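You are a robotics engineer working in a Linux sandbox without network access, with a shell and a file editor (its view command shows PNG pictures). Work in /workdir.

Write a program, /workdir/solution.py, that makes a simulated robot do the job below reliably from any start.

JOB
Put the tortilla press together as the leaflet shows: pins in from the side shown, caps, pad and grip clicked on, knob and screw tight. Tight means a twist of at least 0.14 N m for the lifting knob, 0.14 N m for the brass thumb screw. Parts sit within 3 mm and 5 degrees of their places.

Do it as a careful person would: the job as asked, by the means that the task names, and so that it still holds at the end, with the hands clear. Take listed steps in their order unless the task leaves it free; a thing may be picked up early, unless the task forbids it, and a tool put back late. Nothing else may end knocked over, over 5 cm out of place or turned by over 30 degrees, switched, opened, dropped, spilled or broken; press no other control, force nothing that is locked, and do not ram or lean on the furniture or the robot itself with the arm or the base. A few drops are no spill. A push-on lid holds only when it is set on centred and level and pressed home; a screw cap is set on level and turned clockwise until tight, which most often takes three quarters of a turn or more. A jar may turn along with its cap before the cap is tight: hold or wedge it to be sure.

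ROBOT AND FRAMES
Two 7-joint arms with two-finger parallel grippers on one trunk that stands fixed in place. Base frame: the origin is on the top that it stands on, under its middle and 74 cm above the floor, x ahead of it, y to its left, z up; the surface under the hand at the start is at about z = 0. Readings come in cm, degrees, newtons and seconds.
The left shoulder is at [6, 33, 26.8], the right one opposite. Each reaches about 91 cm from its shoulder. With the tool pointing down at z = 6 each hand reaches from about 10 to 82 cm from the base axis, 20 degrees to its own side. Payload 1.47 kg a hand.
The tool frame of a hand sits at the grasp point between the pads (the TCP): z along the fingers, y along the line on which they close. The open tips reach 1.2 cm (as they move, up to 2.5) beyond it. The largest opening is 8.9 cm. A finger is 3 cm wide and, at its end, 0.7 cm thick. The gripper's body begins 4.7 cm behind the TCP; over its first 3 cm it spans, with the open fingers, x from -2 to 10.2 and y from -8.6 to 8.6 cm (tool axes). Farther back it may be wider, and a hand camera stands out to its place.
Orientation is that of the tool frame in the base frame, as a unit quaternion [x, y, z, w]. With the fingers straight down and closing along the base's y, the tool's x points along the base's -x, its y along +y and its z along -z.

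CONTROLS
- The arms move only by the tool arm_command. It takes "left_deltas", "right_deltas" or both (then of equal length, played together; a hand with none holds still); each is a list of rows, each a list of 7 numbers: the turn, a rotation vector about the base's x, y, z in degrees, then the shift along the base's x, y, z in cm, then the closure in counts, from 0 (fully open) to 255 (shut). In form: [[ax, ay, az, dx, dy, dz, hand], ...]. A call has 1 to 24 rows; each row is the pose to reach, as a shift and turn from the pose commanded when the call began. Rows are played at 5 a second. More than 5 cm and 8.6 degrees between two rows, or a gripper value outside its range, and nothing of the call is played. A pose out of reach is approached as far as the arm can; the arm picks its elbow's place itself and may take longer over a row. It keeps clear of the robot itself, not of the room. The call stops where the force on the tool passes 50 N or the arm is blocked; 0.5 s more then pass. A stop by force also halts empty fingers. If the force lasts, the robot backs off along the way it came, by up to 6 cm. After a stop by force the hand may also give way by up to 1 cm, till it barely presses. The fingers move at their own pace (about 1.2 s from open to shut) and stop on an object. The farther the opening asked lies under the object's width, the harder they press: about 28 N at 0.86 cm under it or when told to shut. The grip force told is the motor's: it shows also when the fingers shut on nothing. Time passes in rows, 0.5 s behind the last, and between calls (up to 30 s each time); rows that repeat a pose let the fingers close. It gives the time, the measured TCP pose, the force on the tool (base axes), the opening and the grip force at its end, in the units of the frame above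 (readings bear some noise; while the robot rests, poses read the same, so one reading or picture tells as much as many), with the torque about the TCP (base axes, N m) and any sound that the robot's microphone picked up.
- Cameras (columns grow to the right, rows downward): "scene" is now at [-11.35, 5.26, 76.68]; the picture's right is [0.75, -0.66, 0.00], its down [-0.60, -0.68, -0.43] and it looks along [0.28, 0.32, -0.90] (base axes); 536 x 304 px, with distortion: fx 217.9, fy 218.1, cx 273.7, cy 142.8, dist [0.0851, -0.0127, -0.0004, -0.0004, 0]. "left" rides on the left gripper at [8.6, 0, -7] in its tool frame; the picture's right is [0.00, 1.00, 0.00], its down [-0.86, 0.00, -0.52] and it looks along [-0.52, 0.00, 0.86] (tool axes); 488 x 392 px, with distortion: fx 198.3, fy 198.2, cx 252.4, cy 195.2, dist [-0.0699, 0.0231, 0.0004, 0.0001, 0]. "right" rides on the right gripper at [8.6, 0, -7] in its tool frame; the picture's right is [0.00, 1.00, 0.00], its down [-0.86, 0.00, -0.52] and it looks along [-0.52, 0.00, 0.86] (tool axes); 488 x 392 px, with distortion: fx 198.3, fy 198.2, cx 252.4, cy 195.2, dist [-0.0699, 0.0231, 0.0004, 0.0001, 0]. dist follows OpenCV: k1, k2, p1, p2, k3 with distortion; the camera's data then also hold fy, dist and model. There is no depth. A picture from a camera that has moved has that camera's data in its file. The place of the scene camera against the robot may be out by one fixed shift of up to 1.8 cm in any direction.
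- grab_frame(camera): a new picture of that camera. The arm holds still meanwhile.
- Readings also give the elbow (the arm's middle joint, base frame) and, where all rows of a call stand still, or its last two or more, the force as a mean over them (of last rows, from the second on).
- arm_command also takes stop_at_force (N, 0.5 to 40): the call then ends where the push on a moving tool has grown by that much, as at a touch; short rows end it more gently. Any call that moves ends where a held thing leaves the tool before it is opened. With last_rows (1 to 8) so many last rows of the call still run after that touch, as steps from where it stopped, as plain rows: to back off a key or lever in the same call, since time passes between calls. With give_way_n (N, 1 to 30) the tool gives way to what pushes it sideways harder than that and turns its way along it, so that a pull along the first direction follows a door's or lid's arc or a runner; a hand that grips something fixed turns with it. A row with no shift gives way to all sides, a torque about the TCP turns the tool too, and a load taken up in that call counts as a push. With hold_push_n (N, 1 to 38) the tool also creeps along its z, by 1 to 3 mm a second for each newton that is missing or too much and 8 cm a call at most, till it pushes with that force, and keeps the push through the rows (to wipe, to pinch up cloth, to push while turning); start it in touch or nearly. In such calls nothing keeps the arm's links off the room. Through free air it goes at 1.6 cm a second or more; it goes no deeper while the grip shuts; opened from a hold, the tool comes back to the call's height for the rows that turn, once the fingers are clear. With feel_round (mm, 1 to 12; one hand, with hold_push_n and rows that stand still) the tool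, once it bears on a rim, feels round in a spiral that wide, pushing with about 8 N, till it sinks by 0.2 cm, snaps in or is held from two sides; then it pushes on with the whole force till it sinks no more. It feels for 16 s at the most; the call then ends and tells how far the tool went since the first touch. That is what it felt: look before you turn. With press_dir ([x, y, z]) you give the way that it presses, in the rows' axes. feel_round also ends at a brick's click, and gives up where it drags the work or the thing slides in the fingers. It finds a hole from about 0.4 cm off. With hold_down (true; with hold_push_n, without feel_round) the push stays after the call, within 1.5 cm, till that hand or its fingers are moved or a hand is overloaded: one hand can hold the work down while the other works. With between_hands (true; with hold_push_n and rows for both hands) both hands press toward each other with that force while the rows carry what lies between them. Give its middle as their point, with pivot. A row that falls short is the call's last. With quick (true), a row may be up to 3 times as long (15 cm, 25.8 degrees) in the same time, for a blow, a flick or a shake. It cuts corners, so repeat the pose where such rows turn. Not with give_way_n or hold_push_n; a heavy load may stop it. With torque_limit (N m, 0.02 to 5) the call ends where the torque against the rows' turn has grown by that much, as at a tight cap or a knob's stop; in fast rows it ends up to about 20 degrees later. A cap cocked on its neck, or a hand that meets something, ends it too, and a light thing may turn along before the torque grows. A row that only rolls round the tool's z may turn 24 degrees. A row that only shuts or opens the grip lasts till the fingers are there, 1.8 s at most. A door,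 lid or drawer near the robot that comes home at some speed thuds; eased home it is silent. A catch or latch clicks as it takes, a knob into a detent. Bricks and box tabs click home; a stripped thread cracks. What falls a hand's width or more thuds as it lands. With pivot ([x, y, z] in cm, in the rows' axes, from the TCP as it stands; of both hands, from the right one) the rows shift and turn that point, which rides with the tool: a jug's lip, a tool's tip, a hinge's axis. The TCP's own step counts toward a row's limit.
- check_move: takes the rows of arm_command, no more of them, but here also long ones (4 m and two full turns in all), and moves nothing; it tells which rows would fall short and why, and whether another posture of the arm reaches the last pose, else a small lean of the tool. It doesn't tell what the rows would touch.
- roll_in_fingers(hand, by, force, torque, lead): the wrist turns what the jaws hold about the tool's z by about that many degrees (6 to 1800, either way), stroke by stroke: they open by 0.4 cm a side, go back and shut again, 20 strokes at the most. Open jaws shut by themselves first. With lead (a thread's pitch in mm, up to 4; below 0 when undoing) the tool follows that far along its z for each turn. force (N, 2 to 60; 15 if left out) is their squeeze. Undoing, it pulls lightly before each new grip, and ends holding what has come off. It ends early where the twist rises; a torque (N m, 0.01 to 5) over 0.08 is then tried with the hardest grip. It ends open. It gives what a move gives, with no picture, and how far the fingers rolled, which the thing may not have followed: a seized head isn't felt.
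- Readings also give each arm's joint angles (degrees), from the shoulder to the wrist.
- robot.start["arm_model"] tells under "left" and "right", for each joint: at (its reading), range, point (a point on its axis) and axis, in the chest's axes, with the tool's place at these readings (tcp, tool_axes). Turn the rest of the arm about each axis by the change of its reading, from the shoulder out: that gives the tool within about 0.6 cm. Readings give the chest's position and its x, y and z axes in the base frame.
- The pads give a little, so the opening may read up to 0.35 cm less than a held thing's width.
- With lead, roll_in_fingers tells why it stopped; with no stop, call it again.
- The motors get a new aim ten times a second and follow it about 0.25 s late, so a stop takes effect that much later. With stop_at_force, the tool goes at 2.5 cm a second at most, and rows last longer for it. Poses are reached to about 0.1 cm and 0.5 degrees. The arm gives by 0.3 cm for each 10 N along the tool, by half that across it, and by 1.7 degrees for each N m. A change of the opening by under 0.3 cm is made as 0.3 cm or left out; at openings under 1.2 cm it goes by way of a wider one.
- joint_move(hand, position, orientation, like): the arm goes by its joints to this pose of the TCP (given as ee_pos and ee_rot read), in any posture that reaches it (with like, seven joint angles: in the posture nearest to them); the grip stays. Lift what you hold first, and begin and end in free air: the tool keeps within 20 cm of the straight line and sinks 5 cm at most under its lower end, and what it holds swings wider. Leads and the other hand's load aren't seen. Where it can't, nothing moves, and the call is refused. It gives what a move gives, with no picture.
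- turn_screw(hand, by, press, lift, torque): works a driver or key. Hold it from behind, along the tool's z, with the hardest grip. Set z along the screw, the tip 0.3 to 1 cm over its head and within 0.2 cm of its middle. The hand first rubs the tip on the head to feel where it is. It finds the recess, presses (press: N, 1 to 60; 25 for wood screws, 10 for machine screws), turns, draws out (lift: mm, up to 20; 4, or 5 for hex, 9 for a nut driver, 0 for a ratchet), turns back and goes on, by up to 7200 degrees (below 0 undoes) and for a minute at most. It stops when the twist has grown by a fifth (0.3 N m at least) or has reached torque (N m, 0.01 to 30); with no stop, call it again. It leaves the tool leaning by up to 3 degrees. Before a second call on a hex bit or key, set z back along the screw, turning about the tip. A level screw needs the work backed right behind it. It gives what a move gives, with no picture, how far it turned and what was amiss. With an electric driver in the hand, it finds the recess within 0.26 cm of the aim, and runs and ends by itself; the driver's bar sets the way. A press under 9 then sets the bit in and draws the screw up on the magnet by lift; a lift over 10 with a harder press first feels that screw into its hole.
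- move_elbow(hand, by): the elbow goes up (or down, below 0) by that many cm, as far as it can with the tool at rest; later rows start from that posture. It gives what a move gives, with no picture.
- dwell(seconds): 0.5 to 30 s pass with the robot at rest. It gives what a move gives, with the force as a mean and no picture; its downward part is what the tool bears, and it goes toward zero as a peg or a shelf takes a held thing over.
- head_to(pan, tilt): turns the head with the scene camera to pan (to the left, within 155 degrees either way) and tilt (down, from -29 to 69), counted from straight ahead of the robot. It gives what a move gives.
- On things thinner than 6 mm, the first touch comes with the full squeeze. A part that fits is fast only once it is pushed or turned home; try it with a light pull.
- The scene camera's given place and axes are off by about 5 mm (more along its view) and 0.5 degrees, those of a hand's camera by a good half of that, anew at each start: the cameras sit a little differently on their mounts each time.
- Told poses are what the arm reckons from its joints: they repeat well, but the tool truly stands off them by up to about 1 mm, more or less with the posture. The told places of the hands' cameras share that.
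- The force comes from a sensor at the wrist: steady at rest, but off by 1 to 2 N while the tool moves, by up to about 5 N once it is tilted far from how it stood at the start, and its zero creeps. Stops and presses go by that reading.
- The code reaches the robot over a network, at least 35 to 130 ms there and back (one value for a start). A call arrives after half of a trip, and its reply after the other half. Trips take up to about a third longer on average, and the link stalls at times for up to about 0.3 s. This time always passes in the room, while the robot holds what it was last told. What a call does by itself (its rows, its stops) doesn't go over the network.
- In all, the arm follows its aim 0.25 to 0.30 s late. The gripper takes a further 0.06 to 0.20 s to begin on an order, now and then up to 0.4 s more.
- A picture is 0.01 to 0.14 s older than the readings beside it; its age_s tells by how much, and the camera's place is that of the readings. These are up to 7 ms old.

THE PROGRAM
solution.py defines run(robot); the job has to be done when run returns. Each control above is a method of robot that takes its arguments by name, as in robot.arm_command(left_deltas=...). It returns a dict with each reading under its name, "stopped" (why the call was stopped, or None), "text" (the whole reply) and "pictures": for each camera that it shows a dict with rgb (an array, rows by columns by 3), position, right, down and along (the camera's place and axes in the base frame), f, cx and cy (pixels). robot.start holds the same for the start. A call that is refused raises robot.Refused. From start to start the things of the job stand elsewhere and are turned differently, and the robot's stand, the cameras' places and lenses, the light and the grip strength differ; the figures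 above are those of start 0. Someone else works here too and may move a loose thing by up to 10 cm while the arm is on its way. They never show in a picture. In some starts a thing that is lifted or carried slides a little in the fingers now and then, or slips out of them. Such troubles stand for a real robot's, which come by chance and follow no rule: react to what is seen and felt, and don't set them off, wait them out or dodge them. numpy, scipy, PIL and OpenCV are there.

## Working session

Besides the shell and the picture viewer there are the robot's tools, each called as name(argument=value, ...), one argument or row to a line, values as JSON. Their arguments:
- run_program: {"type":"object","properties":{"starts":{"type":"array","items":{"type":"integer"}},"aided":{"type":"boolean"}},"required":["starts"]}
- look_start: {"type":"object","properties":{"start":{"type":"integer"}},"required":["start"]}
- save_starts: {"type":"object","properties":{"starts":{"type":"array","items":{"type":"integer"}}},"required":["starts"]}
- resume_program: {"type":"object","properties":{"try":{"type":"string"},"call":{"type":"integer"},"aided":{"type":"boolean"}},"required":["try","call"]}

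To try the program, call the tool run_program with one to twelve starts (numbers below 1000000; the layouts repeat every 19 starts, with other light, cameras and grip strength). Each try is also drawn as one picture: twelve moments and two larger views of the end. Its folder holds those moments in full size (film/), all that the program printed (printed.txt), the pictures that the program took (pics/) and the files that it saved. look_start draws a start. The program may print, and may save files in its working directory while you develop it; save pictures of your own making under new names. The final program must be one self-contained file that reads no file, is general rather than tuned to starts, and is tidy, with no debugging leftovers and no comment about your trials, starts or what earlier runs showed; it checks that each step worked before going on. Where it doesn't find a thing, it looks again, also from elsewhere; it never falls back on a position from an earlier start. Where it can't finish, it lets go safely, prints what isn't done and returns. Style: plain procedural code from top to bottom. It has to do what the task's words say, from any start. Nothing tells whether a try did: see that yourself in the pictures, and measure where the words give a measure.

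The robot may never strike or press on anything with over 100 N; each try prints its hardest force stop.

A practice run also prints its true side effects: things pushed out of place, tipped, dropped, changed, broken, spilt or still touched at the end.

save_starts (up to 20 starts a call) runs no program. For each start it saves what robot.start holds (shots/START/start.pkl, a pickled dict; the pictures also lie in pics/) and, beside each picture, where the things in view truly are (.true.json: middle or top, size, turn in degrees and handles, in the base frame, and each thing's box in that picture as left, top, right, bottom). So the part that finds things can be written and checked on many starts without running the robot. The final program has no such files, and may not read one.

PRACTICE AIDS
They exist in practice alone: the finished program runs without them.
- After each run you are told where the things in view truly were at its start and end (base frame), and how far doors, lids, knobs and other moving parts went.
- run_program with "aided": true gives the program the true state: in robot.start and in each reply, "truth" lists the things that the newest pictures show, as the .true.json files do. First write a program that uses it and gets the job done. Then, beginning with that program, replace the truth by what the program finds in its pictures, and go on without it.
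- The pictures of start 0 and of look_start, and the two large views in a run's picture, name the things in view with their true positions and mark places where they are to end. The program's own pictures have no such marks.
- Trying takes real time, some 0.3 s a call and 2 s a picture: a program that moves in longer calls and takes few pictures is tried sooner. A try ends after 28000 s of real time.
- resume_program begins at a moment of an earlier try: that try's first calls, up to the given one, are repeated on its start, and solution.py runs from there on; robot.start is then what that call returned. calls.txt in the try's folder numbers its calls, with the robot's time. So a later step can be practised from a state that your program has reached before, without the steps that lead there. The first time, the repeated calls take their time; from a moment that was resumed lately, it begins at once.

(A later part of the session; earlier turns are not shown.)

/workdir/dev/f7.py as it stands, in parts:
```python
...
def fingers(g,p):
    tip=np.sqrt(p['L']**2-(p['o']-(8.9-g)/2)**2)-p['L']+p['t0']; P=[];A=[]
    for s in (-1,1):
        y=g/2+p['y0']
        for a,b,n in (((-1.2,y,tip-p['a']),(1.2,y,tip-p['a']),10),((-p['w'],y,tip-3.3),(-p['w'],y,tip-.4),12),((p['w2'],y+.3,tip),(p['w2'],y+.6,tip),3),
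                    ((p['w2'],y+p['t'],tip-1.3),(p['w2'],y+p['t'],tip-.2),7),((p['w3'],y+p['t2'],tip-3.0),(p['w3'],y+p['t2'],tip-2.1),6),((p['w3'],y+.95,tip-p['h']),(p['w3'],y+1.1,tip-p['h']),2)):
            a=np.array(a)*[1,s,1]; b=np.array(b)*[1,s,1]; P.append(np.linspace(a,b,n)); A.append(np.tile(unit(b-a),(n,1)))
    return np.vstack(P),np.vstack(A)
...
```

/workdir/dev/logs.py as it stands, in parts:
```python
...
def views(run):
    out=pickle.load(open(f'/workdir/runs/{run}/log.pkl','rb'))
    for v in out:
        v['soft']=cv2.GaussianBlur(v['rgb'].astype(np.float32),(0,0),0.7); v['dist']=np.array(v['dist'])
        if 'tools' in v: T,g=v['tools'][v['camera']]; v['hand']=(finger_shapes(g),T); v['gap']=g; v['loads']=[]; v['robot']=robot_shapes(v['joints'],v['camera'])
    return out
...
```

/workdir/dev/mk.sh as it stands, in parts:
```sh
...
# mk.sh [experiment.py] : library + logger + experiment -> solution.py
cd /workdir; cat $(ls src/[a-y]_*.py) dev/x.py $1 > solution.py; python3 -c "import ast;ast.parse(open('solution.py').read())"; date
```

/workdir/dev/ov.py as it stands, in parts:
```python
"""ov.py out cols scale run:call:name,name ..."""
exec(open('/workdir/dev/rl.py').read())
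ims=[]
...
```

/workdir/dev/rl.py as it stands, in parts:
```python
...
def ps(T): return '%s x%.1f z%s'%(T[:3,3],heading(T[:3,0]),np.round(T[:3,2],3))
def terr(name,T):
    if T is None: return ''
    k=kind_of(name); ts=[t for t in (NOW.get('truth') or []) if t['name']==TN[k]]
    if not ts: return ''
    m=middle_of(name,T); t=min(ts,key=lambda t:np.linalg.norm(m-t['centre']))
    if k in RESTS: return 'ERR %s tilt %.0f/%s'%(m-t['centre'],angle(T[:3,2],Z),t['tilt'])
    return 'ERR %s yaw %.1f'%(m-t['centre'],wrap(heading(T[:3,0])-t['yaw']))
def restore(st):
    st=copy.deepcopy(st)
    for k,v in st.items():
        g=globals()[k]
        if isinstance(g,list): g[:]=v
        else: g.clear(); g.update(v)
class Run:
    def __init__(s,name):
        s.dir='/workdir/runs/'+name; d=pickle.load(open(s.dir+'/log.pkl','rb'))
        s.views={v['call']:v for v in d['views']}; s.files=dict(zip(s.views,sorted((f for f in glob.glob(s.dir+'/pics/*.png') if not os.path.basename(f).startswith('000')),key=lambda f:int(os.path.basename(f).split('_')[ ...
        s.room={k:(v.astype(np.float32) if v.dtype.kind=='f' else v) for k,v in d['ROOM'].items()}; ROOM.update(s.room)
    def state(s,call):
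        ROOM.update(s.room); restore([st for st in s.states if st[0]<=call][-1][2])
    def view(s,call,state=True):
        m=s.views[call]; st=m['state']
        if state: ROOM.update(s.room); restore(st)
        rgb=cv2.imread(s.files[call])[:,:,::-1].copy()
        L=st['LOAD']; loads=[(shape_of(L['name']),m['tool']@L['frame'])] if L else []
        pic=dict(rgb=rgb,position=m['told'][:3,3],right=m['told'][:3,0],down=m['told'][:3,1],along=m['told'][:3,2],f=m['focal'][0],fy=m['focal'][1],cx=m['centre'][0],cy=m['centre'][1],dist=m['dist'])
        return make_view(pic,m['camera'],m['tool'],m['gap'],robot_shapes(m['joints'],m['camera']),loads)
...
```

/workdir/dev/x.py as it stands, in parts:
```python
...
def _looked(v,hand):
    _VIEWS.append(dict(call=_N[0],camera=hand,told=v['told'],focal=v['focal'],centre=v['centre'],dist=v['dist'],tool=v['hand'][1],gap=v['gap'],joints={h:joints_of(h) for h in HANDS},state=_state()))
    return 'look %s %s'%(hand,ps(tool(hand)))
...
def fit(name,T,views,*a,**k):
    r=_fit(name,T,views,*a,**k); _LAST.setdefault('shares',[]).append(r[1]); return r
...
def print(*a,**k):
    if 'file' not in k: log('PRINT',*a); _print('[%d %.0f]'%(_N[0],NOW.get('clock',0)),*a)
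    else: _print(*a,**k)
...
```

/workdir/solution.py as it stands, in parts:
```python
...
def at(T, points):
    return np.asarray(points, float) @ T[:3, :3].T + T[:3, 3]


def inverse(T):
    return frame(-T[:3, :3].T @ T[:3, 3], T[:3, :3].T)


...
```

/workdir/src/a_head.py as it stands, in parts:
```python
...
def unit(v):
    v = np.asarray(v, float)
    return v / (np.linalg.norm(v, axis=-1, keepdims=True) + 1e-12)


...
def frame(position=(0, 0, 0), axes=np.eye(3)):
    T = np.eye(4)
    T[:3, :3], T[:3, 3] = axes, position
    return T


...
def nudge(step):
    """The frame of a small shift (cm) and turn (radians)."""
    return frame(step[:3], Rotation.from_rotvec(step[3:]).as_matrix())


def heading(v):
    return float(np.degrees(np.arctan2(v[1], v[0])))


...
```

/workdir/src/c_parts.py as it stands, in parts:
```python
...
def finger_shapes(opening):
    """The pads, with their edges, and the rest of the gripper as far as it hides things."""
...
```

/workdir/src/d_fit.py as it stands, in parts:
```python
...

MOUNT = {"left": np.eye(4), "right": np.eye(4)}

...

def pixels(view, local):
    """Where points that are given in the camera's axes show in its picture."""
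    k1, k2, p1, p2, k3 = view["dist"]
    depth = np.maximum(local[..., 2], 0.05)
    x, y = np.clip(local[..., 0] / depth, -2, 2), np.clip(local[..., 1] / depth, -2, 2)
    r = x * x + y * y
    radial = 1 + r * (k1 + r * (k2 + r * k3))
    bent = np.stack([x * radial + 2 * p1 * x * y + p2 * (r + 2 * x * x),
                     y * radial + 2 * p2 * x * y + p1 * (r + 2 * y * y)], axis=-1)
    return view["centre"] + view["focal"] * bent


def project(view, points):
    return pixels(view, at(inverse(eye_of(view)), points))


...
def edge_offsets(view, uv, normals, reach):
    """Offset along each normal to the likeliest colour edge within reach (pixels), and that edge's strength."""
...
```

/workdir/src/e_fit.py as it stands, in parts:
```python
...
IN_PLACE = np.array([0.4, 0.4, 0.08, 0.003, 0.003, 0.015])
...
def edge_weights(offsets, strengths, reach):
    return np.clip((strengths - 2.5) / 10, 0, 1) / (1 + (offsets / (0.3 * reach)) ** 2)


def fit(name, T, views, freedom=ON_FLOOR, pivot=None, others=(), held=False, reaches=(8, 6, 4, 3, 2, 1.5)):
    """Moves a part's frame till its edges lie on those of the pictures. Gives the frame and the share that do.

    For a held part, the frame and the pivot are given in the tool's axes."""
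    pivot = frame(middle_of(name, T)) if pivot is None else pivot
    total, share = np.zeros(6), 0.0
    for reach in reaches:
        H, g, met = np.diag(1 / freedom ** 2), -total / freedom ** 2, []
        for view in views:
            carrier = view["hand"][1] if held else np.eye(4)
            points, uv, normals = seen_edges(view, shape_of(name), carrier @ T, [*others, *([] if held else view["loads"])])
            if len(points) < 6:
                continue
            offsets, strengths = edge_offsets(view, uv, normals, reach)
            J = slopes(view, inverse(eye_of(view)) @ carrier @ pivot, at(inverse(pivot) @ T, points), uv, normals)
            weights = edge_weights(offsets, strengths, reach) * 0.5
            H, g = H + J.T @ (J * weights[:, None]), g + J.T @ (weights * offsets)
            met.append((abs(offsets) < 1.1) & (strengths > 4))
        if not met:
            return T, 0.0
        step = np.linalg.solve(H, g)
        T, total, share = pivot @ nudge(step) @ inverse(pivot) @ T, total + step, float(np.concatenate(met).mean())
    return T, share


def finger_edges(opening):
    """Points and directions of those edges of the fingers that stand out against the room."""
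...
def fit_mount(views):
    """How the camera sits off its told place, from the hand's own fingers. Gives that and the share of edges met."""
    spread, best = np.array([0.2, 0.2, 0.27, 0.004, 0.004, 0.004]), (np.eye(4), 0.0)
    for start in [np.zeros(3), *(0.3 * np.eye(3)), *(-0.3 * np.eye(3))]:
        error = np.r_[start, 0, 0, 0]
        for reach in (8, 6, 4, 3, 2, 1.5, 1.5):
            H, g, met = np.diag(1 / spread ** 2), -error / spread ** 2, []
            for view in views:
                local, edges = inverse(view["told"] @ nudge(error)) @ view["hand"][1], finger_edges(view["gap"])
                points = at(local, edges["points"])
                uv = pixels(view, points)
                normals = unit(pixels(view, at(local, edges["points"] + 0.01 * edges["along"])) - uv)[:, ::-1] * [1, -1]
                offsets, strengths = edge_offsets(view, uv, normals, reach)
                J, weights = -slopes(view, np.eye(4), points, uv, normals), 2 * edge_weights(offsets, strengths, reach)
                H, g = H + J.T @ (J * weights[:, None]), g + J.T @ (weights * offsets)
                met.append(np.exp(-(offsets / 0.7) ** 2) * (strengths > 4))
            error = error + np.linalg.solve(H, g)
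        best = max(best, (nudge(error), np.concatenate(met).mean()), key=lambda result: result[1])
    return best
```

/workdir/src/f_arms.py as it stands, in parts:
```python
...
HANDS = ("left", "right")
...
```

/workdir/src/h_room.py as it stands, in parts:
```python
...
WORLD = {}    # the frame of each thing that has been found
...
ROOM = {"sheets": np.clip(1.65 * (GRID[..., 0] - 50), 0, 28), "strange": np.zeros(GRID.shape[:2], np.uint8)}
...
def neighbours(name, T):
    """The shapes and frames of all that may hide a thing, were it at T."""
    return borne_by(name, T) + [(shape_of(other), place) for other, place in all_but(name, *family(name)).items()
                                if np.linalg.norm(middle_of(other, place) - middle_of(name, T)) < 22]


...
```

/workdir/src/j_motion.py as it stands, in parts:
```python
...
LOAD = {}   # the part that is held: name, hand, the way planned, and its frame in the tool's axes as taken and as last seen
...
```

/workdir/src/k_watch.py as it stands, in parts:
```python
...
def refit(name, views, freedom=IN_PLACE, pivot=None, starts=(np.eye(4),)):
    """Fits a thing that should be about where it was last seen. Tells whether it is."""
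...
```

View /workdir/v/a.png

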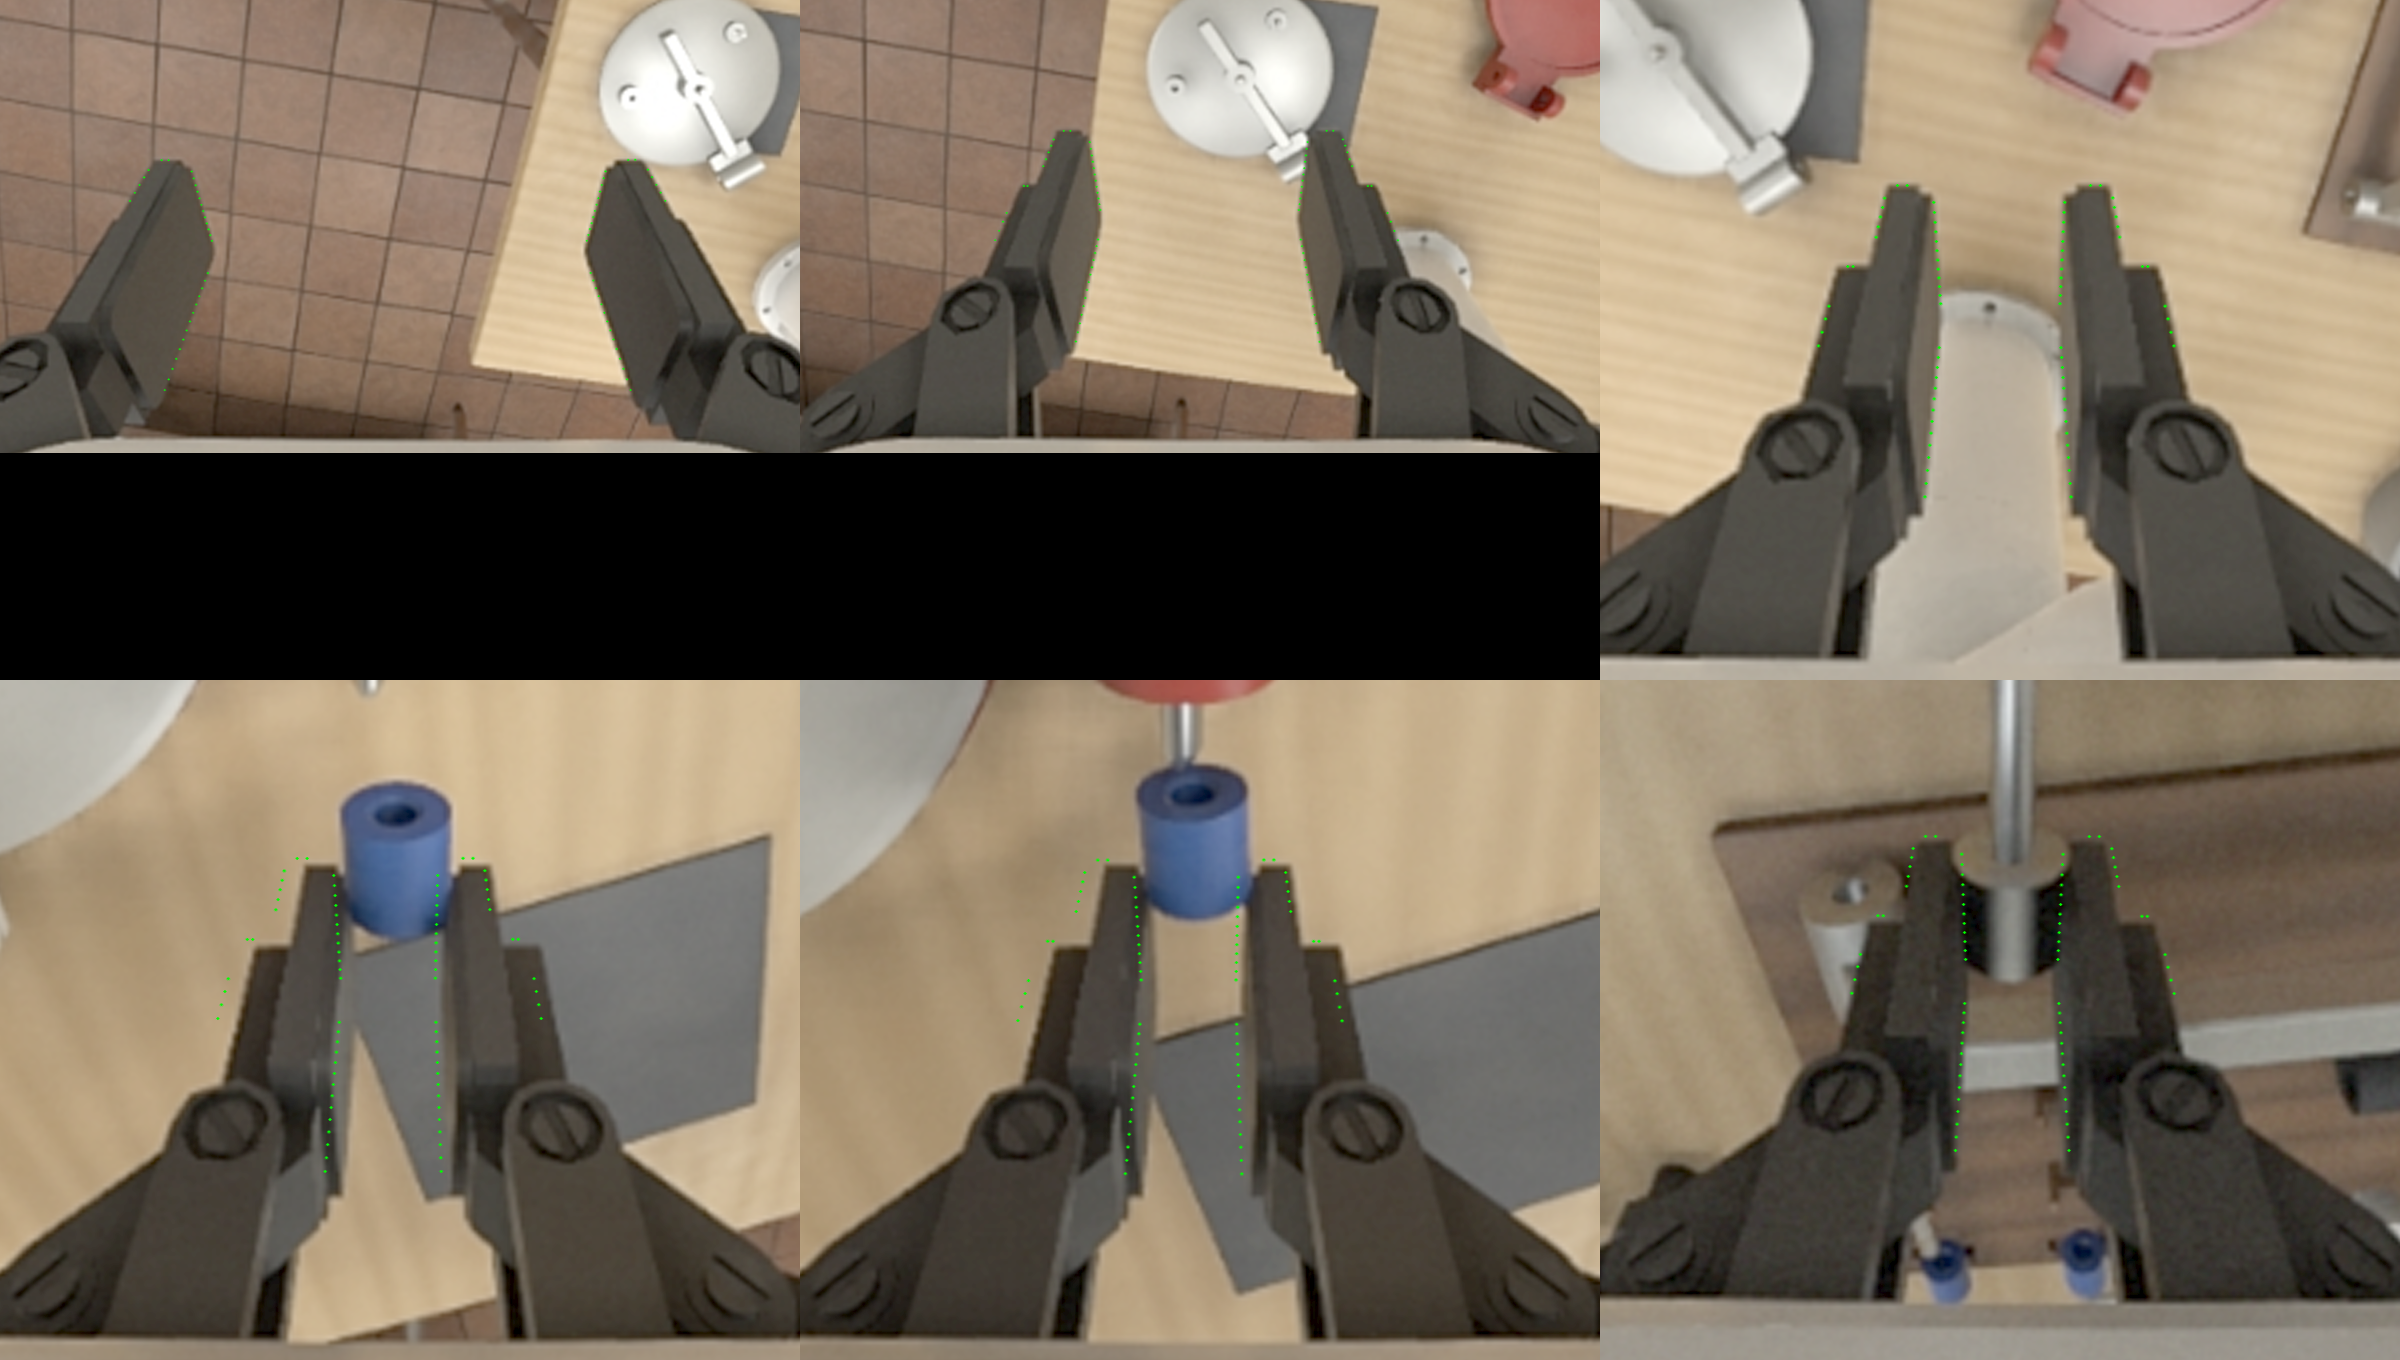

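```bash
cd /workdir; cat > /tmp/d.py <<'E'
exec(open('/workdir/dev/rl.py').read())
R=Run('026_start4')
def finger_shift(v):
    e=finger_edges(v['gap']); best=None
    for s0 in ([0,0],[3,0],[-3,0],[0,3],[0,-3]):
        s=np.array(s0,float)
        P=at(v['hand'][1],e['points']); uv=project(v,P); n=unit(project(v,at(v['hand'][1],e['points']+.01*e['along']))-uv)[:,::-1]*[1,-1]
        for reach in (4,3,2,1.5,1.5):
            o,st=edge_offsets(v,uv+s,n,reach); w=edge_weights(o,st,reach)
            s+=np.linalg.solve(n.T@(n*w[:,None])+.01*np.eye(2),n.T@(w*o))
        sh=np.mean(np.exp(-(o/.7)**2)*(st>4))
        if best is None or sh>best[1]: best=(s,sh)
    return best
for c in sorted(R.views):
    v=R.view(c); st=dict(MOUNT); MOUNT.update(R.views[max(R.views)]['state']['MOUNT'])
    L=inverse(v['hand'][1])@v['told']; s,sh=finger_shift(v)
    print(c,v['camera'],L[:3,3],np.degrees(Rotation.from_matrix(L[:3,:3]).as_rotvec()),'yaw %4.0f'%heading(v['hand'][1][:3,0]),'z',v['hand'][1][:3,2],'gap',v['gap'],'shift',s,'%.2f'%sh,'LOAD' if LOAD else '')
E
python3 /tmp/d.py
```

```text
4 right [ 8.68  0.06 -7.11] [-24.32 -24.47  87.49] yaw   10 z [ 0.25  0.04 -0.97] gap 8.88 shift [-0.14 -0.18] 0.90 
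7 right [ 8.68  0.04 -7.08] [-24.4  -24.41  87.56] yaw   10 z [ 0.26  0.04 -0.97] gap 4.99 shift [-0.28  0.1 ] 0.84 
12 right [ 8.67  0.1  -7.08] [-24.41 -24.41  87.59] yaw   10 z [ 0.25  0.04 -0.97] gap 2.0 shift [ 0.43 -0.07] 0.84 
15 left [ 8.65 -0.14 -7.16] [-24.43 -24.34  87.52] yaw   10 z [ 0.26  0.05 -0.97] gap 8.88 shift [0.08 0.09] 0.96 
20 left [ 8.67 -0.1  -7.16] [-24.31 -24.4   87.56] yaw   10 z [ 0.25  0.04 -0.97] gap 4.99 shift [ 0.06 -0.17] 0.88 
23 left [ 8.65 -0.13 -7.13] [-24.45 -24.43  87.51] yaw   10 z [ 0.25  0.05 -0.97] gap 2.0 shift [-0.18  0.09] 0.85 
26 left [ 8.54 -0.1  -7.09] [-24.46 -24.4   87.56] yaw  -17 z [-0.25  0.07 -0.97] gap 7.68 shift [0.25 2.57] 0.49 
28 left [ 8.55 -0.13 -7.1 ] [-24.57 -24.34  87.46] yaw  -16 z [-0.25  0.07 -0.97] gap 7.68 shift [0.31 2.82] 0.54 
37 left [ 8.56 -0.1  -7.1 ] [-24.51 -24.52  87.49] yaw   -9 z [-0.25  0.04 -0.97] gap 7.68 shift [0.3  1.84] 0.58 
42 left [ 8.61 -0.12 -7.16] [-24.47 -24.41  87.53] yaw    0 z [-0. -0. -1.] gap 3.36 shift [0.08 0.97] 0.95 
44 left [ 8.58 -0.09 -7.15] [-24.47 -24.44  87.59] yaw    0 z [ 0.01 -0.01 -1.  ] gap 3.36 shift [0.46 1.3 ] 0.92 
56 left [ 8.57 -0.11 -7.13] [-24.43 -24.46  87.53] yaw  -10 z [ 0. -0. -1.] gap 1.41 shift [0.86 1.22] 0.51 LOAD
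58 left [ 8.61 -0.1  -7.16] [-24.36 -24.43  87.58] yaw   -9 z [ 0.01 -0.   -1.  ] gap 1.41 shift [0.73 0.81] 0.51 LOAD
68 left [ 8.59 -0.11 -7.14] [-24.42 -24.44  87.55] yaw   -9 z [ 0.  0. -1.] gap 3.33 shift [0.12 1.02] 0.83 
71 left [ 8.68 -0.09 -7.14] [-24.37 -24.48  87.53] yaw   44 z [-0.13 -0.12 -0.98] gap 3.01 shift [ 0.32 -0.12] 0.92 
73 left [ 8.65 -0.11 -7.14] [-24.52 -24.4   87.44] yaw   43 z [-0.11 -0.13 -0.99] gap 3.01 shift [0.49 0.38] 0.89 
84 left [ 8.56 -0.1  -7.14] [-24.4  -24.39  87.51] yaw  -10 z [-0.17  0.03 -0.99] gap 1.2 shift [0.96 1.1 ] 0.51 LOAD
86 left [ 8.57 -0.11 -7.13] [-24.46 -24.47  87.45] yaw  -10 z [-0.16  0.03 -0.99] gap 1.2 shift [0.86 1.13] 0.50 LOAD
95 right [ 8.59 -0.05 -7.05] [-24.45 -24.43  87.56] yaw  170 z [ 0. -0. -1.] gap 3.07 shift [-1.9   0.77] 0.89 
100 right [ 8.65 -0.04 -7.09] [-24.47 -24.4   87.52] yaw  -92 z [ 0.  0. -1.] gap 3.47 shift [-1.55  0.63] 0.73 
102 right [ 8.68 -0.03 -7.08] [-24.42 -24.35  87.64] yaw  -91 z [ 0.  0. -1.] gap 3.47 shift [-1.63 -0.39] 0.74 
113 right [ 8.56  0.04 -7.08] [-24.46 -24.37  87.59] yaw   81 z [ 0. -0. -1.] gap 1.52 shift [-0.32  1.71] 0.52 LOAD
115 right [ 8.57  0.02 -7.06] [-24.43 -24.41  87.57] yaw   81 z [-0.01 -0.05 -1.  ] gap 1.52 shift [-0.48  1.1 ] 0.48 LOAD
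119 right [ 8.62  0.04 -7.09] [-24.44 -24.34  87.65] yaw   81 z [ 0.06  0.35 -0.93] gap 1.52 shift [-0.23  0.75] 0.50 LOAD
122 right [ 8.57  0.06 -7.1 ] [-24.24 -24.4   87.5 ] yaw   81 z [-0.01 -0.08 -1.  ] gap 1.52 shift [-0.25  1.28] 0.54 LOAD
124 right [ 8.57  0.06 -7.08] [-24.41 -24.48  87.56] yaw   81 z [-0.01 -0.05 -1.  ] gap 1.52 shift [0.12 1.7 ] 0.49 LOAD
135 right [ 8.57  0.06 -7.1 ] [-24.38 -24.43  87.56] yaw   81 z [-0.  0. -1.] gap 3.39 shift [-0.12  1.84] 0.88 
143 left [ 8.71 -0.   -7.17] [-24.34 -24.4   87.55] yaw   88 z [-0.  0. -1.] gap 2.96 shift [ 1.8  -0.55] 0.77 
145 left [ 8.72 -0.01 -7.15] [-24.33 -24.39  87.55] yaw   88 z [-0.  0. -1.] gap 2.96 shift [ 1.7  -0.99] 0.84 
158 left [ 8.51  0.06 -7.13] [-24.51 -24.39  87.55] yaw  -99 z [-0.17  0.03 -0.99] gap 1.57 shift [1.79 1.85] 0.45 LOAD
161 left [ 8.58 -0.08 -7.16] [-24.34 -24.44  87.57] yaw   -0 z [-0.18 -0.   -0.98] gap 1.57 shift [1.38 1.21] 0.52 LOAD
163 left [ 8.51 -0.05 -7.1 ] [-24.49 -24.38  87.58] yaw  -60 z [-0.09  0.15 -0.99] gap 1.57 shift [2.5  1.62] 0.57 LOAD
165 left [ 8.67 -0.09 -7.13] [-24.47 -24.39  87.63] yaw   60 z [-0.09 -0.15 -0.98] gap 1.57 shift [ 1.34 -0.45] 0.54 LOAD
167 left [ 8.57 -0.13 -7.14] [-24.48 -24.41  87.58] yaw    0 z [-0.17 -0.   -0.99] gap 1.57 shift [0.92 1.16] 0.54 LOAD
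169 left [ 8.5  -0.04 -7.16] [-24.46 -24.38  87.51] yaw  -60 z [-0.09  0.15 -0.98] gap 1.57 shift [2.64 2.28] 0.54 LOAD
171 left [ 8.68 -0.06 -7.13] [-24.5  -24.41  87.59] yaw   60 z [-0.09 -0.15 -0.98] gap 1.57 shift [ 1.96 -0.33] 0.52 LOAD
174 left [ 8.63 -0.07 -7.13] [-24.41 -24.52  87.41] yaw  -30 z [ 0.44 -0.26 -0.86] gap 1.57 shift [1.72 0.36] 0.57 LOAD
181 left [ 8.57 -0.08 -7.13] [-24.43 -24.46  87.58] yaw    0 z [-0.18 -0.   -0.98] gap 2.91 shift [0.53 1.06] 0.92 
183 left [ 8.51 -0.04 -7.15] [-24.45 -24.33  87.57] yaw  -60 z [-0.09  0.15 -0.98] gap 2.91 shift [1.61 2.09] 0.89 
185 left [ 8.67 -0.04 -7.13] [-24.34 -24.38  87.58] yaw   60 z [-0.08 -0.15 -0.99] gap 2.91 shift [ 1.14 -0.58] 0.84 
189 right [ 8.68  0.03 -7.08] [-24.47 -24.35  87.64] yaw  -15 z [ 0.25 -0.06 -0.97] gap 8.88 shift [-0.44 -0.52] 0.89 
192 right [ 8.67  0.02 -7.08] [-24.38 -24.36  87.6 ] yaw  -15 z [ 0.25 -0.07 -0.97] gap 4.99 shift [-0.77  0.01] 0.86 
197 right [ 8.65  0.08 -7.09] [-24.45 -24.53  87.59] yaw   35 z [ 0.22  0.14 -0.97] gap 2.0 shift [-0.05  0.51] 0.80 
203 left [ 8.66 -0.09 -7.12] [-24.38 -24.41  87.54] yaw   35 z [ 0.21  0.15 -0.97] gap 8.88 shift [ 0.61 -0.43] 0.66 
206 left [ 8.72 -0.1  -7.08] [-24.44 -24.55  87.56] yaw   35 z [ 0.22  0.15 -0.96] gap 4.96 shift [ 0.08 -1.07] 0.90 
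209 left [ 8.67 -0.1  -7.14] [-24.36 -24.38  87.6 ] yaw   35 z [ 0.21  0.14 -0.97] gap 1.95 shift [ 0.14 -0.63] 0.80 
214 left [ 8.68  0.08 -7.12] [-24.4  -24.49  87.57] yaw  150 z [ 0.  0. -1.] gap 2.96 shift [ 3.05 -0.47] 0.82 
216 left [ 8.57 -0.09 -7.15] [-24.38 -24.44  87.62] yaw   30 z [-0.43 -0.25 -0.86] gap 2.96 shift [0.19 1.24] 0.84 
218 left [ 8.55 -0.05 -7.15] [-24.4  -24.45  87.59] yaw  -32 z [-0.  0. -1.] gap 2.96 shift [1.04 1.6 ] 0.84 
220 left [ 8.59 -0.1  -7.14] [-24.4  -24.44  87.55] yaw   30 z [-0.43 -0.25 -0.87] gap 2.96 shift [0.29 0.87] 0.84 
222 left [ 8.56 -0.06 -7.15] [-24.42 -24.4   87.51] yaw  -30 z [ 0. -0. -1.] gap 2.96 shift [1.14 1.47] 0.85 
224 left [ 8.59 -0.08 -7.15] [-24.43 -24.37  87.62] yaw  -29 z [-0.01  0.01 -1.  ] gap 2.96 shift [0.63 0.91] 0.92 
233 left [ 8.56  0.08 -7.13] [-24.46 -24.48  87.54] yaw  -99 z [-0.18  0.03 -0.98] gap 1.57 shift [1.89 1.25] 0.44 LOAD
235 left [ 8.51  0.07 -7.11] [-24.38 -24.4   87.54] yaw  -99 z [-0.17  0.02 -0.99] gap 1.57 shift [1.77 1.42] 0.42 LOAD
246 right [ 8.68  0.08 -7.09] [-24.39 -24.44  87.52] yaw  -10 z [-0.02 -0.1  -0.99] gap 8.88 shift [ 0.3 -0.1] 0.97 
256 right [ 8.68  0.05 -7.11] [-24.38 -24.39  87.53] yaw  -10 z [-0.02 -0.1  -0.99] gap 8.83 shift [-0.13 -0.24] 0.90 
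259 right [ 8.57  0.06 -7.09] [-24.44 -24.33  87.51] yaw   81 z [-0. -0. -1.] gap 3.44 shift [0.24 1.64] 0.86 
273 right [ 8.65  0.08 -7.07] [-24.42 -24.37  87.55] yaw  -10 z [-0.01 -0.1  -0.99] gap 8.88 shift [0.37 0.13] 0.89 
286 right [ 8.66  0.03 -7.09] [-24.44 -24.31  87.47] yaw  -10 z [-0.01 -0.1  -0.99] gap 8.88 shift [0.04 0.07] 0.98 
289 right [ 8.57  0.03 -7.08] [-24.41 -24.49  87.57] yaw   80 z [ 0. -0. -1.] gap 3.47 shift [-0.73  1.81] 0.84 
303 right [ 8.68  0.08 -7.1 ] [-24.37 -24.43  87.57] yaw  -11 z [-0.02 -0.1  -0.99] gap 8.83 shift [ 0.16 -0.31] 0.93 
```

```bash
cd /workdir; python3 - <<'E'
s=open('src/d_fit.py').read()
old=s[s.index('MOUNT = {'):s.index('def pixels(')]
new='''MOUNT = {}   # each hand camera's frame in its tool's axes


def make_view(picture, camera, tool_frame, opening, robot_parts, loads):
    told = Rotation.from_matrix(np.column_stack([picture["right"], picture["down"], picture["along"]])).as_matrix()
    MOUNT.setdefault(camera, inverse(tool_frame) @ frame(picture["position"], told))
    return {"camera": camera, "tool": tool_frame, "gap": opening, "hand": (finger_shapes(opening), tool_frame),
            "rgb": picture["rgb"], "soft": cv2.GaussianBlur(picture["rgb"].astype(np.float32), (0, 0), 0.7),
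            "focal": np.array([picture["f"], picture.get("fy", picture["f"])]),
            "centre": np.array([picture["cx"], picture["cy"]]),
            "dist": np.array(picture.get("dist", np.zeros(5)), float), "robot": robot_parts, "loads": loads}


def eye_of(view):
    return view["tool"] @ MOUNT[view["camera"]]


'''
s=s.replace(old,new); open('src/d_fit.py','w').write(s)
s=open('src/e_fit.py').read()
s=s.replace('view["hand"][1] if held','view["tool"] if held')
s=s.replace('''    """How the camera sits off its told place, from the hand's own fingers. Gives that and the share of edges met."""
    spread, best = np.array([0.2, 0.2, 0.27, 0.004, 0.004, 0.004]), (np.eye(4), 0.0)''','''    """How a camera truly sits on its hand, from the hand's own fingers. Gives its frame and the share of edges met."""
    told = MOUNT[views[0]["camera"]]
    spread, best = np.array([0.25, 0.25, 0.3, 0.004, 0.004, 0.004]), (told, 0.0)''')
s=s.replace('inverse(view["told"] @ nudge(error)) @ view["hand"][1], finger','inverse(told @ nudge(error)), finger')
s=s.replace('best = max(best, (nudge(error), np','best = max(best, (told @ nudge(error), np')
open('src/e_fit.py','w').write(s)
s=open('dev/x.py').read()
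s=s.replace("told=v['told'],","told=v['tool']@MOUNT[hand],").replace("tool=v['hand'][1]","tool=v['tool']")
open('dev/x.py','w').write(s)
s=open('dev/rl.py').read()
s=s.replace("ROOM.update(s.room)\n    def state","""ROOM.update(s.room)
        s.mount=None; m={}
        for h in HANDS:
            cs=[c for c in sorted(s.views) if s.views[c]['camera']==h][:3]
            if len(cs)==3:
                v0=s.views[cs[0]]; MOUNT[h]=inverse(v0['tool'])@v0['told']; m[h]=fit_mount([s.view(c,False) for c in cs])[0]
        s.mount=m; MOUNT.update(m)
    def state""")
s=s.replace("restore([st for st in s.states if st[0]<=call][-1][2])","restore([st for st in s.states if st[0]<=call][-1][2]); MOUNT.update(s.mount)")
s=s.replace("if state: ROOM.update(s.room); restore(st)","if state: ROOM.update(s.room); restore(st); MOUNT.update(s.mount)")
s=s.replace("    st=copy.deepcopy(st)\n","    st=copy.deepcopy(st)\n    for T in st['WORLD'].values(): T[:3,:3]=Rotation.from_matrix(T[:3,:3]).as_matrix()\n")
open('dev/rl.py','w').write(s)
E
cat > /tmp/d.py <<'E'
exec(open('/workdir/dev/rl.py').read())
for r in ('026_start1','026_start4','026_start9'):
    R=Run(r); print(r,{h:m[:3,3] for h,m in R.mount.items()})
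    for c in sorted(R.views)[6:60]:
        v=R.view(c)
        if 'base' not in WORLD or np.linalg.norm(v['tool'][:2,3]-WORLD['base'][:2,3])>18 or v['tool'][2,3]>15: continue
        ok=refit('base',[v],IN_PLACE*[2,2,1,1,1,2]); T=WORLD['base']
        print(c,v['camera'],'yaw %4.0f z %.0f'%(heading(v['tool'][:3,0]),v['tool'][2,3]),ok,ps(T),'%.2f'%fit('base',T,[v],IN_PLACE,others=neighbours('base',T),reaches=(1.5,))[1],terr('base',T),LOAD.get('name',''))
E
python3 /tmp/d.py
```

```text
026_start1 {'left': array([ 8.42, -0.19, -6.91]), 'right': array([ 8.5 , -0.16, -7.09])}
26 left yaw    4 z 12 True [30.2  26.65  0.02] x-84.9 z[0. 0. 1.] 0.85 ERR [ 0.   -0.05  0.26] yaw 0.1 
28 left yaw    5 z 6 True [30.18 26.7   0.03] x-84.7 z[-0.  0.  1.] 0.75 ERR [-0.02 -0.    0.27] yaw 0.3 
36 left yaw    5 z 14 True [34.88 26.67 -0.04] x-85.6 z[-0. -0.  1.] 0.61 ERR [0.57 0.07 0.2 ] yaw 0.4 
41 left yaw   -2 z 11 True [34.82 26.81  0.01] x-86.6 z[ 0. -0.  1.] 0.49 ERR [0.52 0.21 0.25] yaw -0.6 
43 left yaw   -2 z 6 False [34.94 26.73  0.01] x-85.6 z[0. 0. 1.] 0.36 ERR [0.64 0.13 0.25] yaw 0.4 
55 left yaw    4 z 10 False [34.94 26.73  0.01] x-85.6 z[0. 0. 1.] 0.32 ERR [0.64 0.13 0.25] yaw 0.4 liner
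63 left yaw    4 z 10 True [34.25 26.66 -0.01] x-85.7 z[-0.  0.  1.] 0.85 ERR [-0.05  0.06  0.23] yaw 0.3 liner
65 left yaw    4 z 6 True [34.26 26.65  0.03] x-85.8 z[-0.  0.  1.] 0.76 ERR [-0.04  0.05  0.27] yaw 0.2 liner
75 left yaw    4 z 10 True [34.26 26.63 -0.01] x-85.6 z[-0.  0.  1.] 0.88 ERR [-0.04  0.03  0.23] yaw 0.4 
89 left yaw    4 z 12 True [34.24 26.56  0.05] x-85.5 z[0. 0. 1.] 0.78 ERR [-0.06 -0.04  0.29] yaw 0.5 plate
91 left yaw    5 z 9 True [34.22 26.6   0.06] x-85.6 z[0. 0. 1.] 0.81 ERR [-0.07 -0.    0.3 ] yaw 0.4 plate
101 left yaw    5 z 11 True [34.25 26.63  0.06] x-85.7 z[0. 0. 1.] 0.88 ERR [-0.04  0.03  0.3 ] yaw 0.3 
113 left yaw  -86 z 9 True [34.2  26.67  0.12] x-85.7 z[-0. -0.  1.] 0.67 ERR [-0.1   0.07  0.36] yaw 0.3 back pin
115 left yaw  -86 z 5 True [34.37 26.63  0.01] x-85.1 z[-0.  0.  1.] 0.75 ERR [0.07 0.04 0.25] yaw 0.9 back pin
127 left yaw  -86 z 10 True [34.3  26.52  0.05] x-86.5 z[-0. -0.  1.] 0.89 ERR [0.   0.12 0.29] yaw 0.5 
155 right yaw   93 z 9 True [34.24 26.35  0.05] x-86.7 z[-0.  0.  1.] 0.90 ERR [-0.07 -0.05  0.29] yaw 0.3 back cap
157 right yaw   93 z 6 True [34.24 26.38  0.04] x-86.8 z[-0. -0.  1.] 0.90 ERR [-0.06 -0.02  0.28] yaw 0.2 back cap
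166 right yaw    3 z 10 True [34.07 26.43 -0.02] x-86.8 z[-0. -0.  1.] 0.79 ERR [-0.23  0.03  0.22] yaw 0.2 
177 right yaw  130 z 11 True [34.38 26.41  0.07] x-85.6 z[-0.  0.  1.] 0.94 ERR [-0.02 -0.09  0.31] yaw 0.4 
179 right yaw  130 z 5 False [34.17 26.45  0.09] x-86.9 z[-0. -0.  1.] 0.18 ERR [-0.23 -0.05  0.33] yaw -0.9 
189 right yaw   60 z 13 True [34.29 26.42  0.03] x-86.0 z[0. 0. 1.] 0.87 ERR [-0.11 -0.08  0.27] yaw -0.0 pad
191 right yaw   60 z 9 True [34.31 26.43  0.03] x-86.0 z[-0.  0.  1.] 0.83 ERR [-0.09 -0.07  0.27] yaw 0.0 pad
208 right yaw -177 z 8 True [34.41 26.61  0.01] x-86.2 z[ 0. -0.  1.] 0.84 ERR [0.01 0.1  0.25] yaw -0.2 pad
248 left yaw  -90 z 11 True [34.4  26.49  0.05] x-86.0 z[0. 0. 1.] 0.84 ERR [ 0.   -0.01  0.29] yaw -0.0 
250 left yaw  -90 z 5 False [34.31 26.46  0.02] x-86.8 z[-0. -0.  1.] 0.57 ERR [-0.09 -0.04  0.26] yaw -0.8 
256 left yaw  -10 z 12 True [34.34 26.49  0.02] x-86.1 z[-0. -0.  1.] 0.95 ERR [-0.06 -0.01  0.26] yaw -0.1 pad
026_start4 {'left': array([ 8.82,  0.19, -7.38]), 'right': array([ 8.47,  0.02, -7.47])}
26 left yaw  -17 z 12 True [36.92 27.61  0.02] x73.7 z[-0.  0.  1.] 0.90 ERR [-0.08  0.01  0.26] yaw -0.3 
28 left yaw  -16 z 6 True [36.91 27.58  0.04] x73.6 z[-0.  0.  1.] 0.93 ERR [-0.09 -0.02  0.28] yaw -0.4 
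37 left yaw   -9 z 14 True [38.14 27.43  0.02] x80.4 z[-0. -0.  1.] 0.94 ERR [-0.06  0.03  0.26] yaw 0.4 
56 left yaw  -10 z 10 True [38.18 27.4   0.05] x80.7 z[-0.  0.  1.] 0.86 ERR [-0.02  0.    0.29] yaw 0.7 liner
58 left yaw   -9 z 6 True [38.14 27.41  0.03] x80.6 z[-0.  0.  1.] 0.76 ERR [-0.06  0.02  0.27] yaw 0.6 liner
68 left yaw   -9 z 10 True [38.18 27.4   0.01] x80.5 z[-0.  0.  1.] 0.86 ERR [-0.02  0.01  0.25] yaw 0.5 
84 left yaw  -10 z 12 True [38.13 27.43  0.01] x80.4 z[-0.  0.  1.] 0.81 ERR [-0.07  0.03  0.25] yaw 0.4 plate
86 left yaw  -10 z 9 True [38.31 27.28 -0.01] x81.0 z[ 0. -0.  1.] 0.56 ERR [ 0.11 -0.12  0.23] yaw 1.0 plate
95 right yaw  170 z 11 True [38.29 27.37 -0.07] x80.3 z[0. 0. 1.] 0.82 ERR [ 0.09 -0.03  0.17] yaw 0.3 
113 right yaw   81 z 9 True [38.25 27.44  0.05] x80.7 z[ 0. -0.  1.] 0.79 ERR [0.05 0.03 0.29] yaw 0.7 back pin
115 right yaw   81 z 5 True [38.23 27.44 -0.  ] x80.9 z[-0. -0.  1.] 0.78 ERR [0.03 0.03 0.24] yaw 0.9 back pin
119 right yaw   81 z 8 True [38.24 27.52 -0.01] x80.8 z[ 0. -0.  1.] 0.57 ERR [0.04 0.12 0.23] yaw 0.8 back pin
122 right yaw   81 z 9 True [38.27 27.33  0.08] x80.4 z[ 0. -0.  1.] 0.80 ERR [ 0.07 -0.07  0.32] yaw 0.4 back pin
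124 right yaw   81 z 5 True [38.21 27.45  0.01] x81.1 z[-0. -0.  1.] 0.77 ERR [0.01 0.05 0.25] yaw 1.1 back pin
135 right yaw   81 z 10 True [38.29 27.28 -0.04] x80.3 z[-0.  0.  1.] 0.71 ERR [ 0.09 -0.12  0.2 ] yaw 0.3 
158 left yaw  -99 z 9 True [38.25 27.5   0.01] x80.5 z[-0. -0.  1.] 0.78 ERR [0.05 0.1  0.25] yaw 0.5 back cap
233 left yaw  -99 z 9 True [38.25 27.55  0.01] x80.7 z[-0.  0.  1.] 0.81 ERR [0.05 0.15 0.25] yaw 0.7 back cap
235 left yaw  -99 z 6 True [38.23 27.5   0.02] x80.5 z[ 0. -0.  1.] 0.88 ERR [0.03 0.1  0.26] yaw 0.5 back cap
246 right yaw  -10 z 10 True [38.18 27.4  -0.02] x80.2 z[-0.  0.  1.] 0.83 ERR [-0.02 -0.    0.22] yaw 0.2 
256 right yaw  -10 z 10 True [38.14 27.68 -0.06] x80.5 z[-0.  0.  1.] 0.86 ERR [-0.06  0.18  0.18] yaw 0.5 
259 right yaw   81 z 10 True [38.22 27.44 -0.03] x79.5 z[-0.  0.  1.] 0.81 ERR [ 0.02 -0.05  0.21] yaw -0.5 
273 right yaw  -10 z 10 True [38.16 27.71 -0.05] x80.6 z[-0.  0.  1.] 0.84 ERR [-0.04  0.22  0.19] yaw 0.6 
286 right yaw  -10 z 10 True [38.18 27.78 -0.05] x79.6 z[-0.  0.  1.] 0.84 ERR [-0.03  0.19  0.19] yaw 0.6 
289 right yaw   80 z 10 True [38.26 27.57 -0.02] x78.7 z[-0.  0.  1.] 0.80 ERR [ 0.06 -0.03  0.22] yaw -0.3 
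026_start9 {'left': array([ 8.41,  0.41, -6.52]), 'right': array([ 8.18,  0.03, -6.84])}
32 left yaw    2 z 11 True [32.92 10.68 -0.  ] x-94.0 z[-0.  0.  1.] 0.79 ERR [-0.08 -0.12  0.24] yaw 0.0 
34 left yaw    2 z 6 True [32.81 10.59  0.01] x-93.9 z[0. 0. 1.] 0.76 ERR [-0.19 -0.2   0.25] yaw 0.1 
46 left yaw   -4 z 10 True [32.89 10.79 -0.01] x-94.1 z[0. 0. 1.] 0.83 ERR [-0.11 -0.01  0.23] yaw -0.1 liner
48 left yaw   -4 z 6 True [32.92 10.74  0.04] x-94.1 z[-0. -0.  1.] 0.73 ERR [-0.08 -0.06  0.28] yaw -0.1 liner
60 left yaw  176 z 10 True [32.94 10.75  0.01] x-94.2 z[ 0. -0.  1.] 0.87 ERR [-0.05 -0.06  0.25] yaw -0.2 
77 left yaw   -4 z 13 False [32.79 10.75 -0.01] x-94.0 z[ 0. -0.  1.] 0.55 ERR [-0.21 -0.05  0.23] yaw -0.0 plate
126 left yaw   -2 z 12 True [32.91 10.74 -0.01] x-93.5 z[ 0. -0.  1.] 0.80 ERR [-0.09 -0.06  0.23] yaw 0.5 plate
128 left yaw   -3 z 9 True [32.88 10.73  0.03] x-93.9 z[ 0. -0.  1.] 0.86 ERR [-0.11 -0.07  0.27] yaw 0.1 plate
138 left yaw   -4 z 11 True [32.95 10.72 -0.04] x-94.0 z[-0.  0.  1.] 0.91 ERR [-0.06 -0.08  0.2 ] yaw 0.0 
151 left yaw  -94 z 9 True [32.93 10.68  0.07] x-93.6 z[-0.  0.  1.] 0.83 ERR [-0.07 -0.11  0.31] yaw 0.4 back pin
153 left yaw  -93 z 5 True [32.93 10.71  0.13] x-93.9 z[-0. -0.  1.] 0.69 ERR [-0.07 -0.09  0.37] yaw 0.1 back pin
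176 left yaw   -4 z 11 True [32.86 10.66 -0.01] x-94.4 z[-0.  0.  1.] 0.92 ERR [-0.05 -0.04  0.23] yaw -0.4 
192 left yaw  -94 z 9 True [32.87 10.66  0.2 ] x-94.5 z[-0. -0.  1.] 0.81 ERR [-0.03 -0.04  0.44] yaw -0.5 back pin
194 left yaw  -93 z 6 True [32.85 10.61  0.09] x-94.4 z[-0. -0.  1.] 0.67 ERR [-0.05 -0.09  0.33] yaw -0.4 back pin
218 left yaw   -4 z 11 True [32.84 10.74  0.  ] x-93.9 z[-0. -0.  1.] 0.90 ERR [-0.07  0.04  0.24] yaw 0.1 
233 left yaw  -94 z 9 True [32.85 10.78  0.11] x-93.8 z[0. 0. 1.] 0.88 ERR [-0.05  0.08  0.35] yaw 0.2 back pin
235 left yaw  -93 z 6 True [32.82 10.77  0.11] x-93.9 z[-0.  0.  1.] 0.69 ERR [-0.08  0.07  0.35] yaw 0.1 back pin
243 left yaw  -94 z 10 True [32.88 10.77  0.01] x-93.8 z[ 0. -0.  1.] 0.84 ERR [-0.02  0.07  0.25] yaw 0.2 
256 left yaw   86 z 9 True [32.85 10.67  0.05] x-93.8 z[-0. -0.  1.] 0.86 ERR [-0.05 -0.03  0.29] yaw 0.2 back cap
258 left yaw   86 z 6 True [32.87 10.7   0.05] x-93.9 z[-0. -0.  1.] 0.88 ERR [-0.03 -0.    0.29] yaw 0.1 back cap
```

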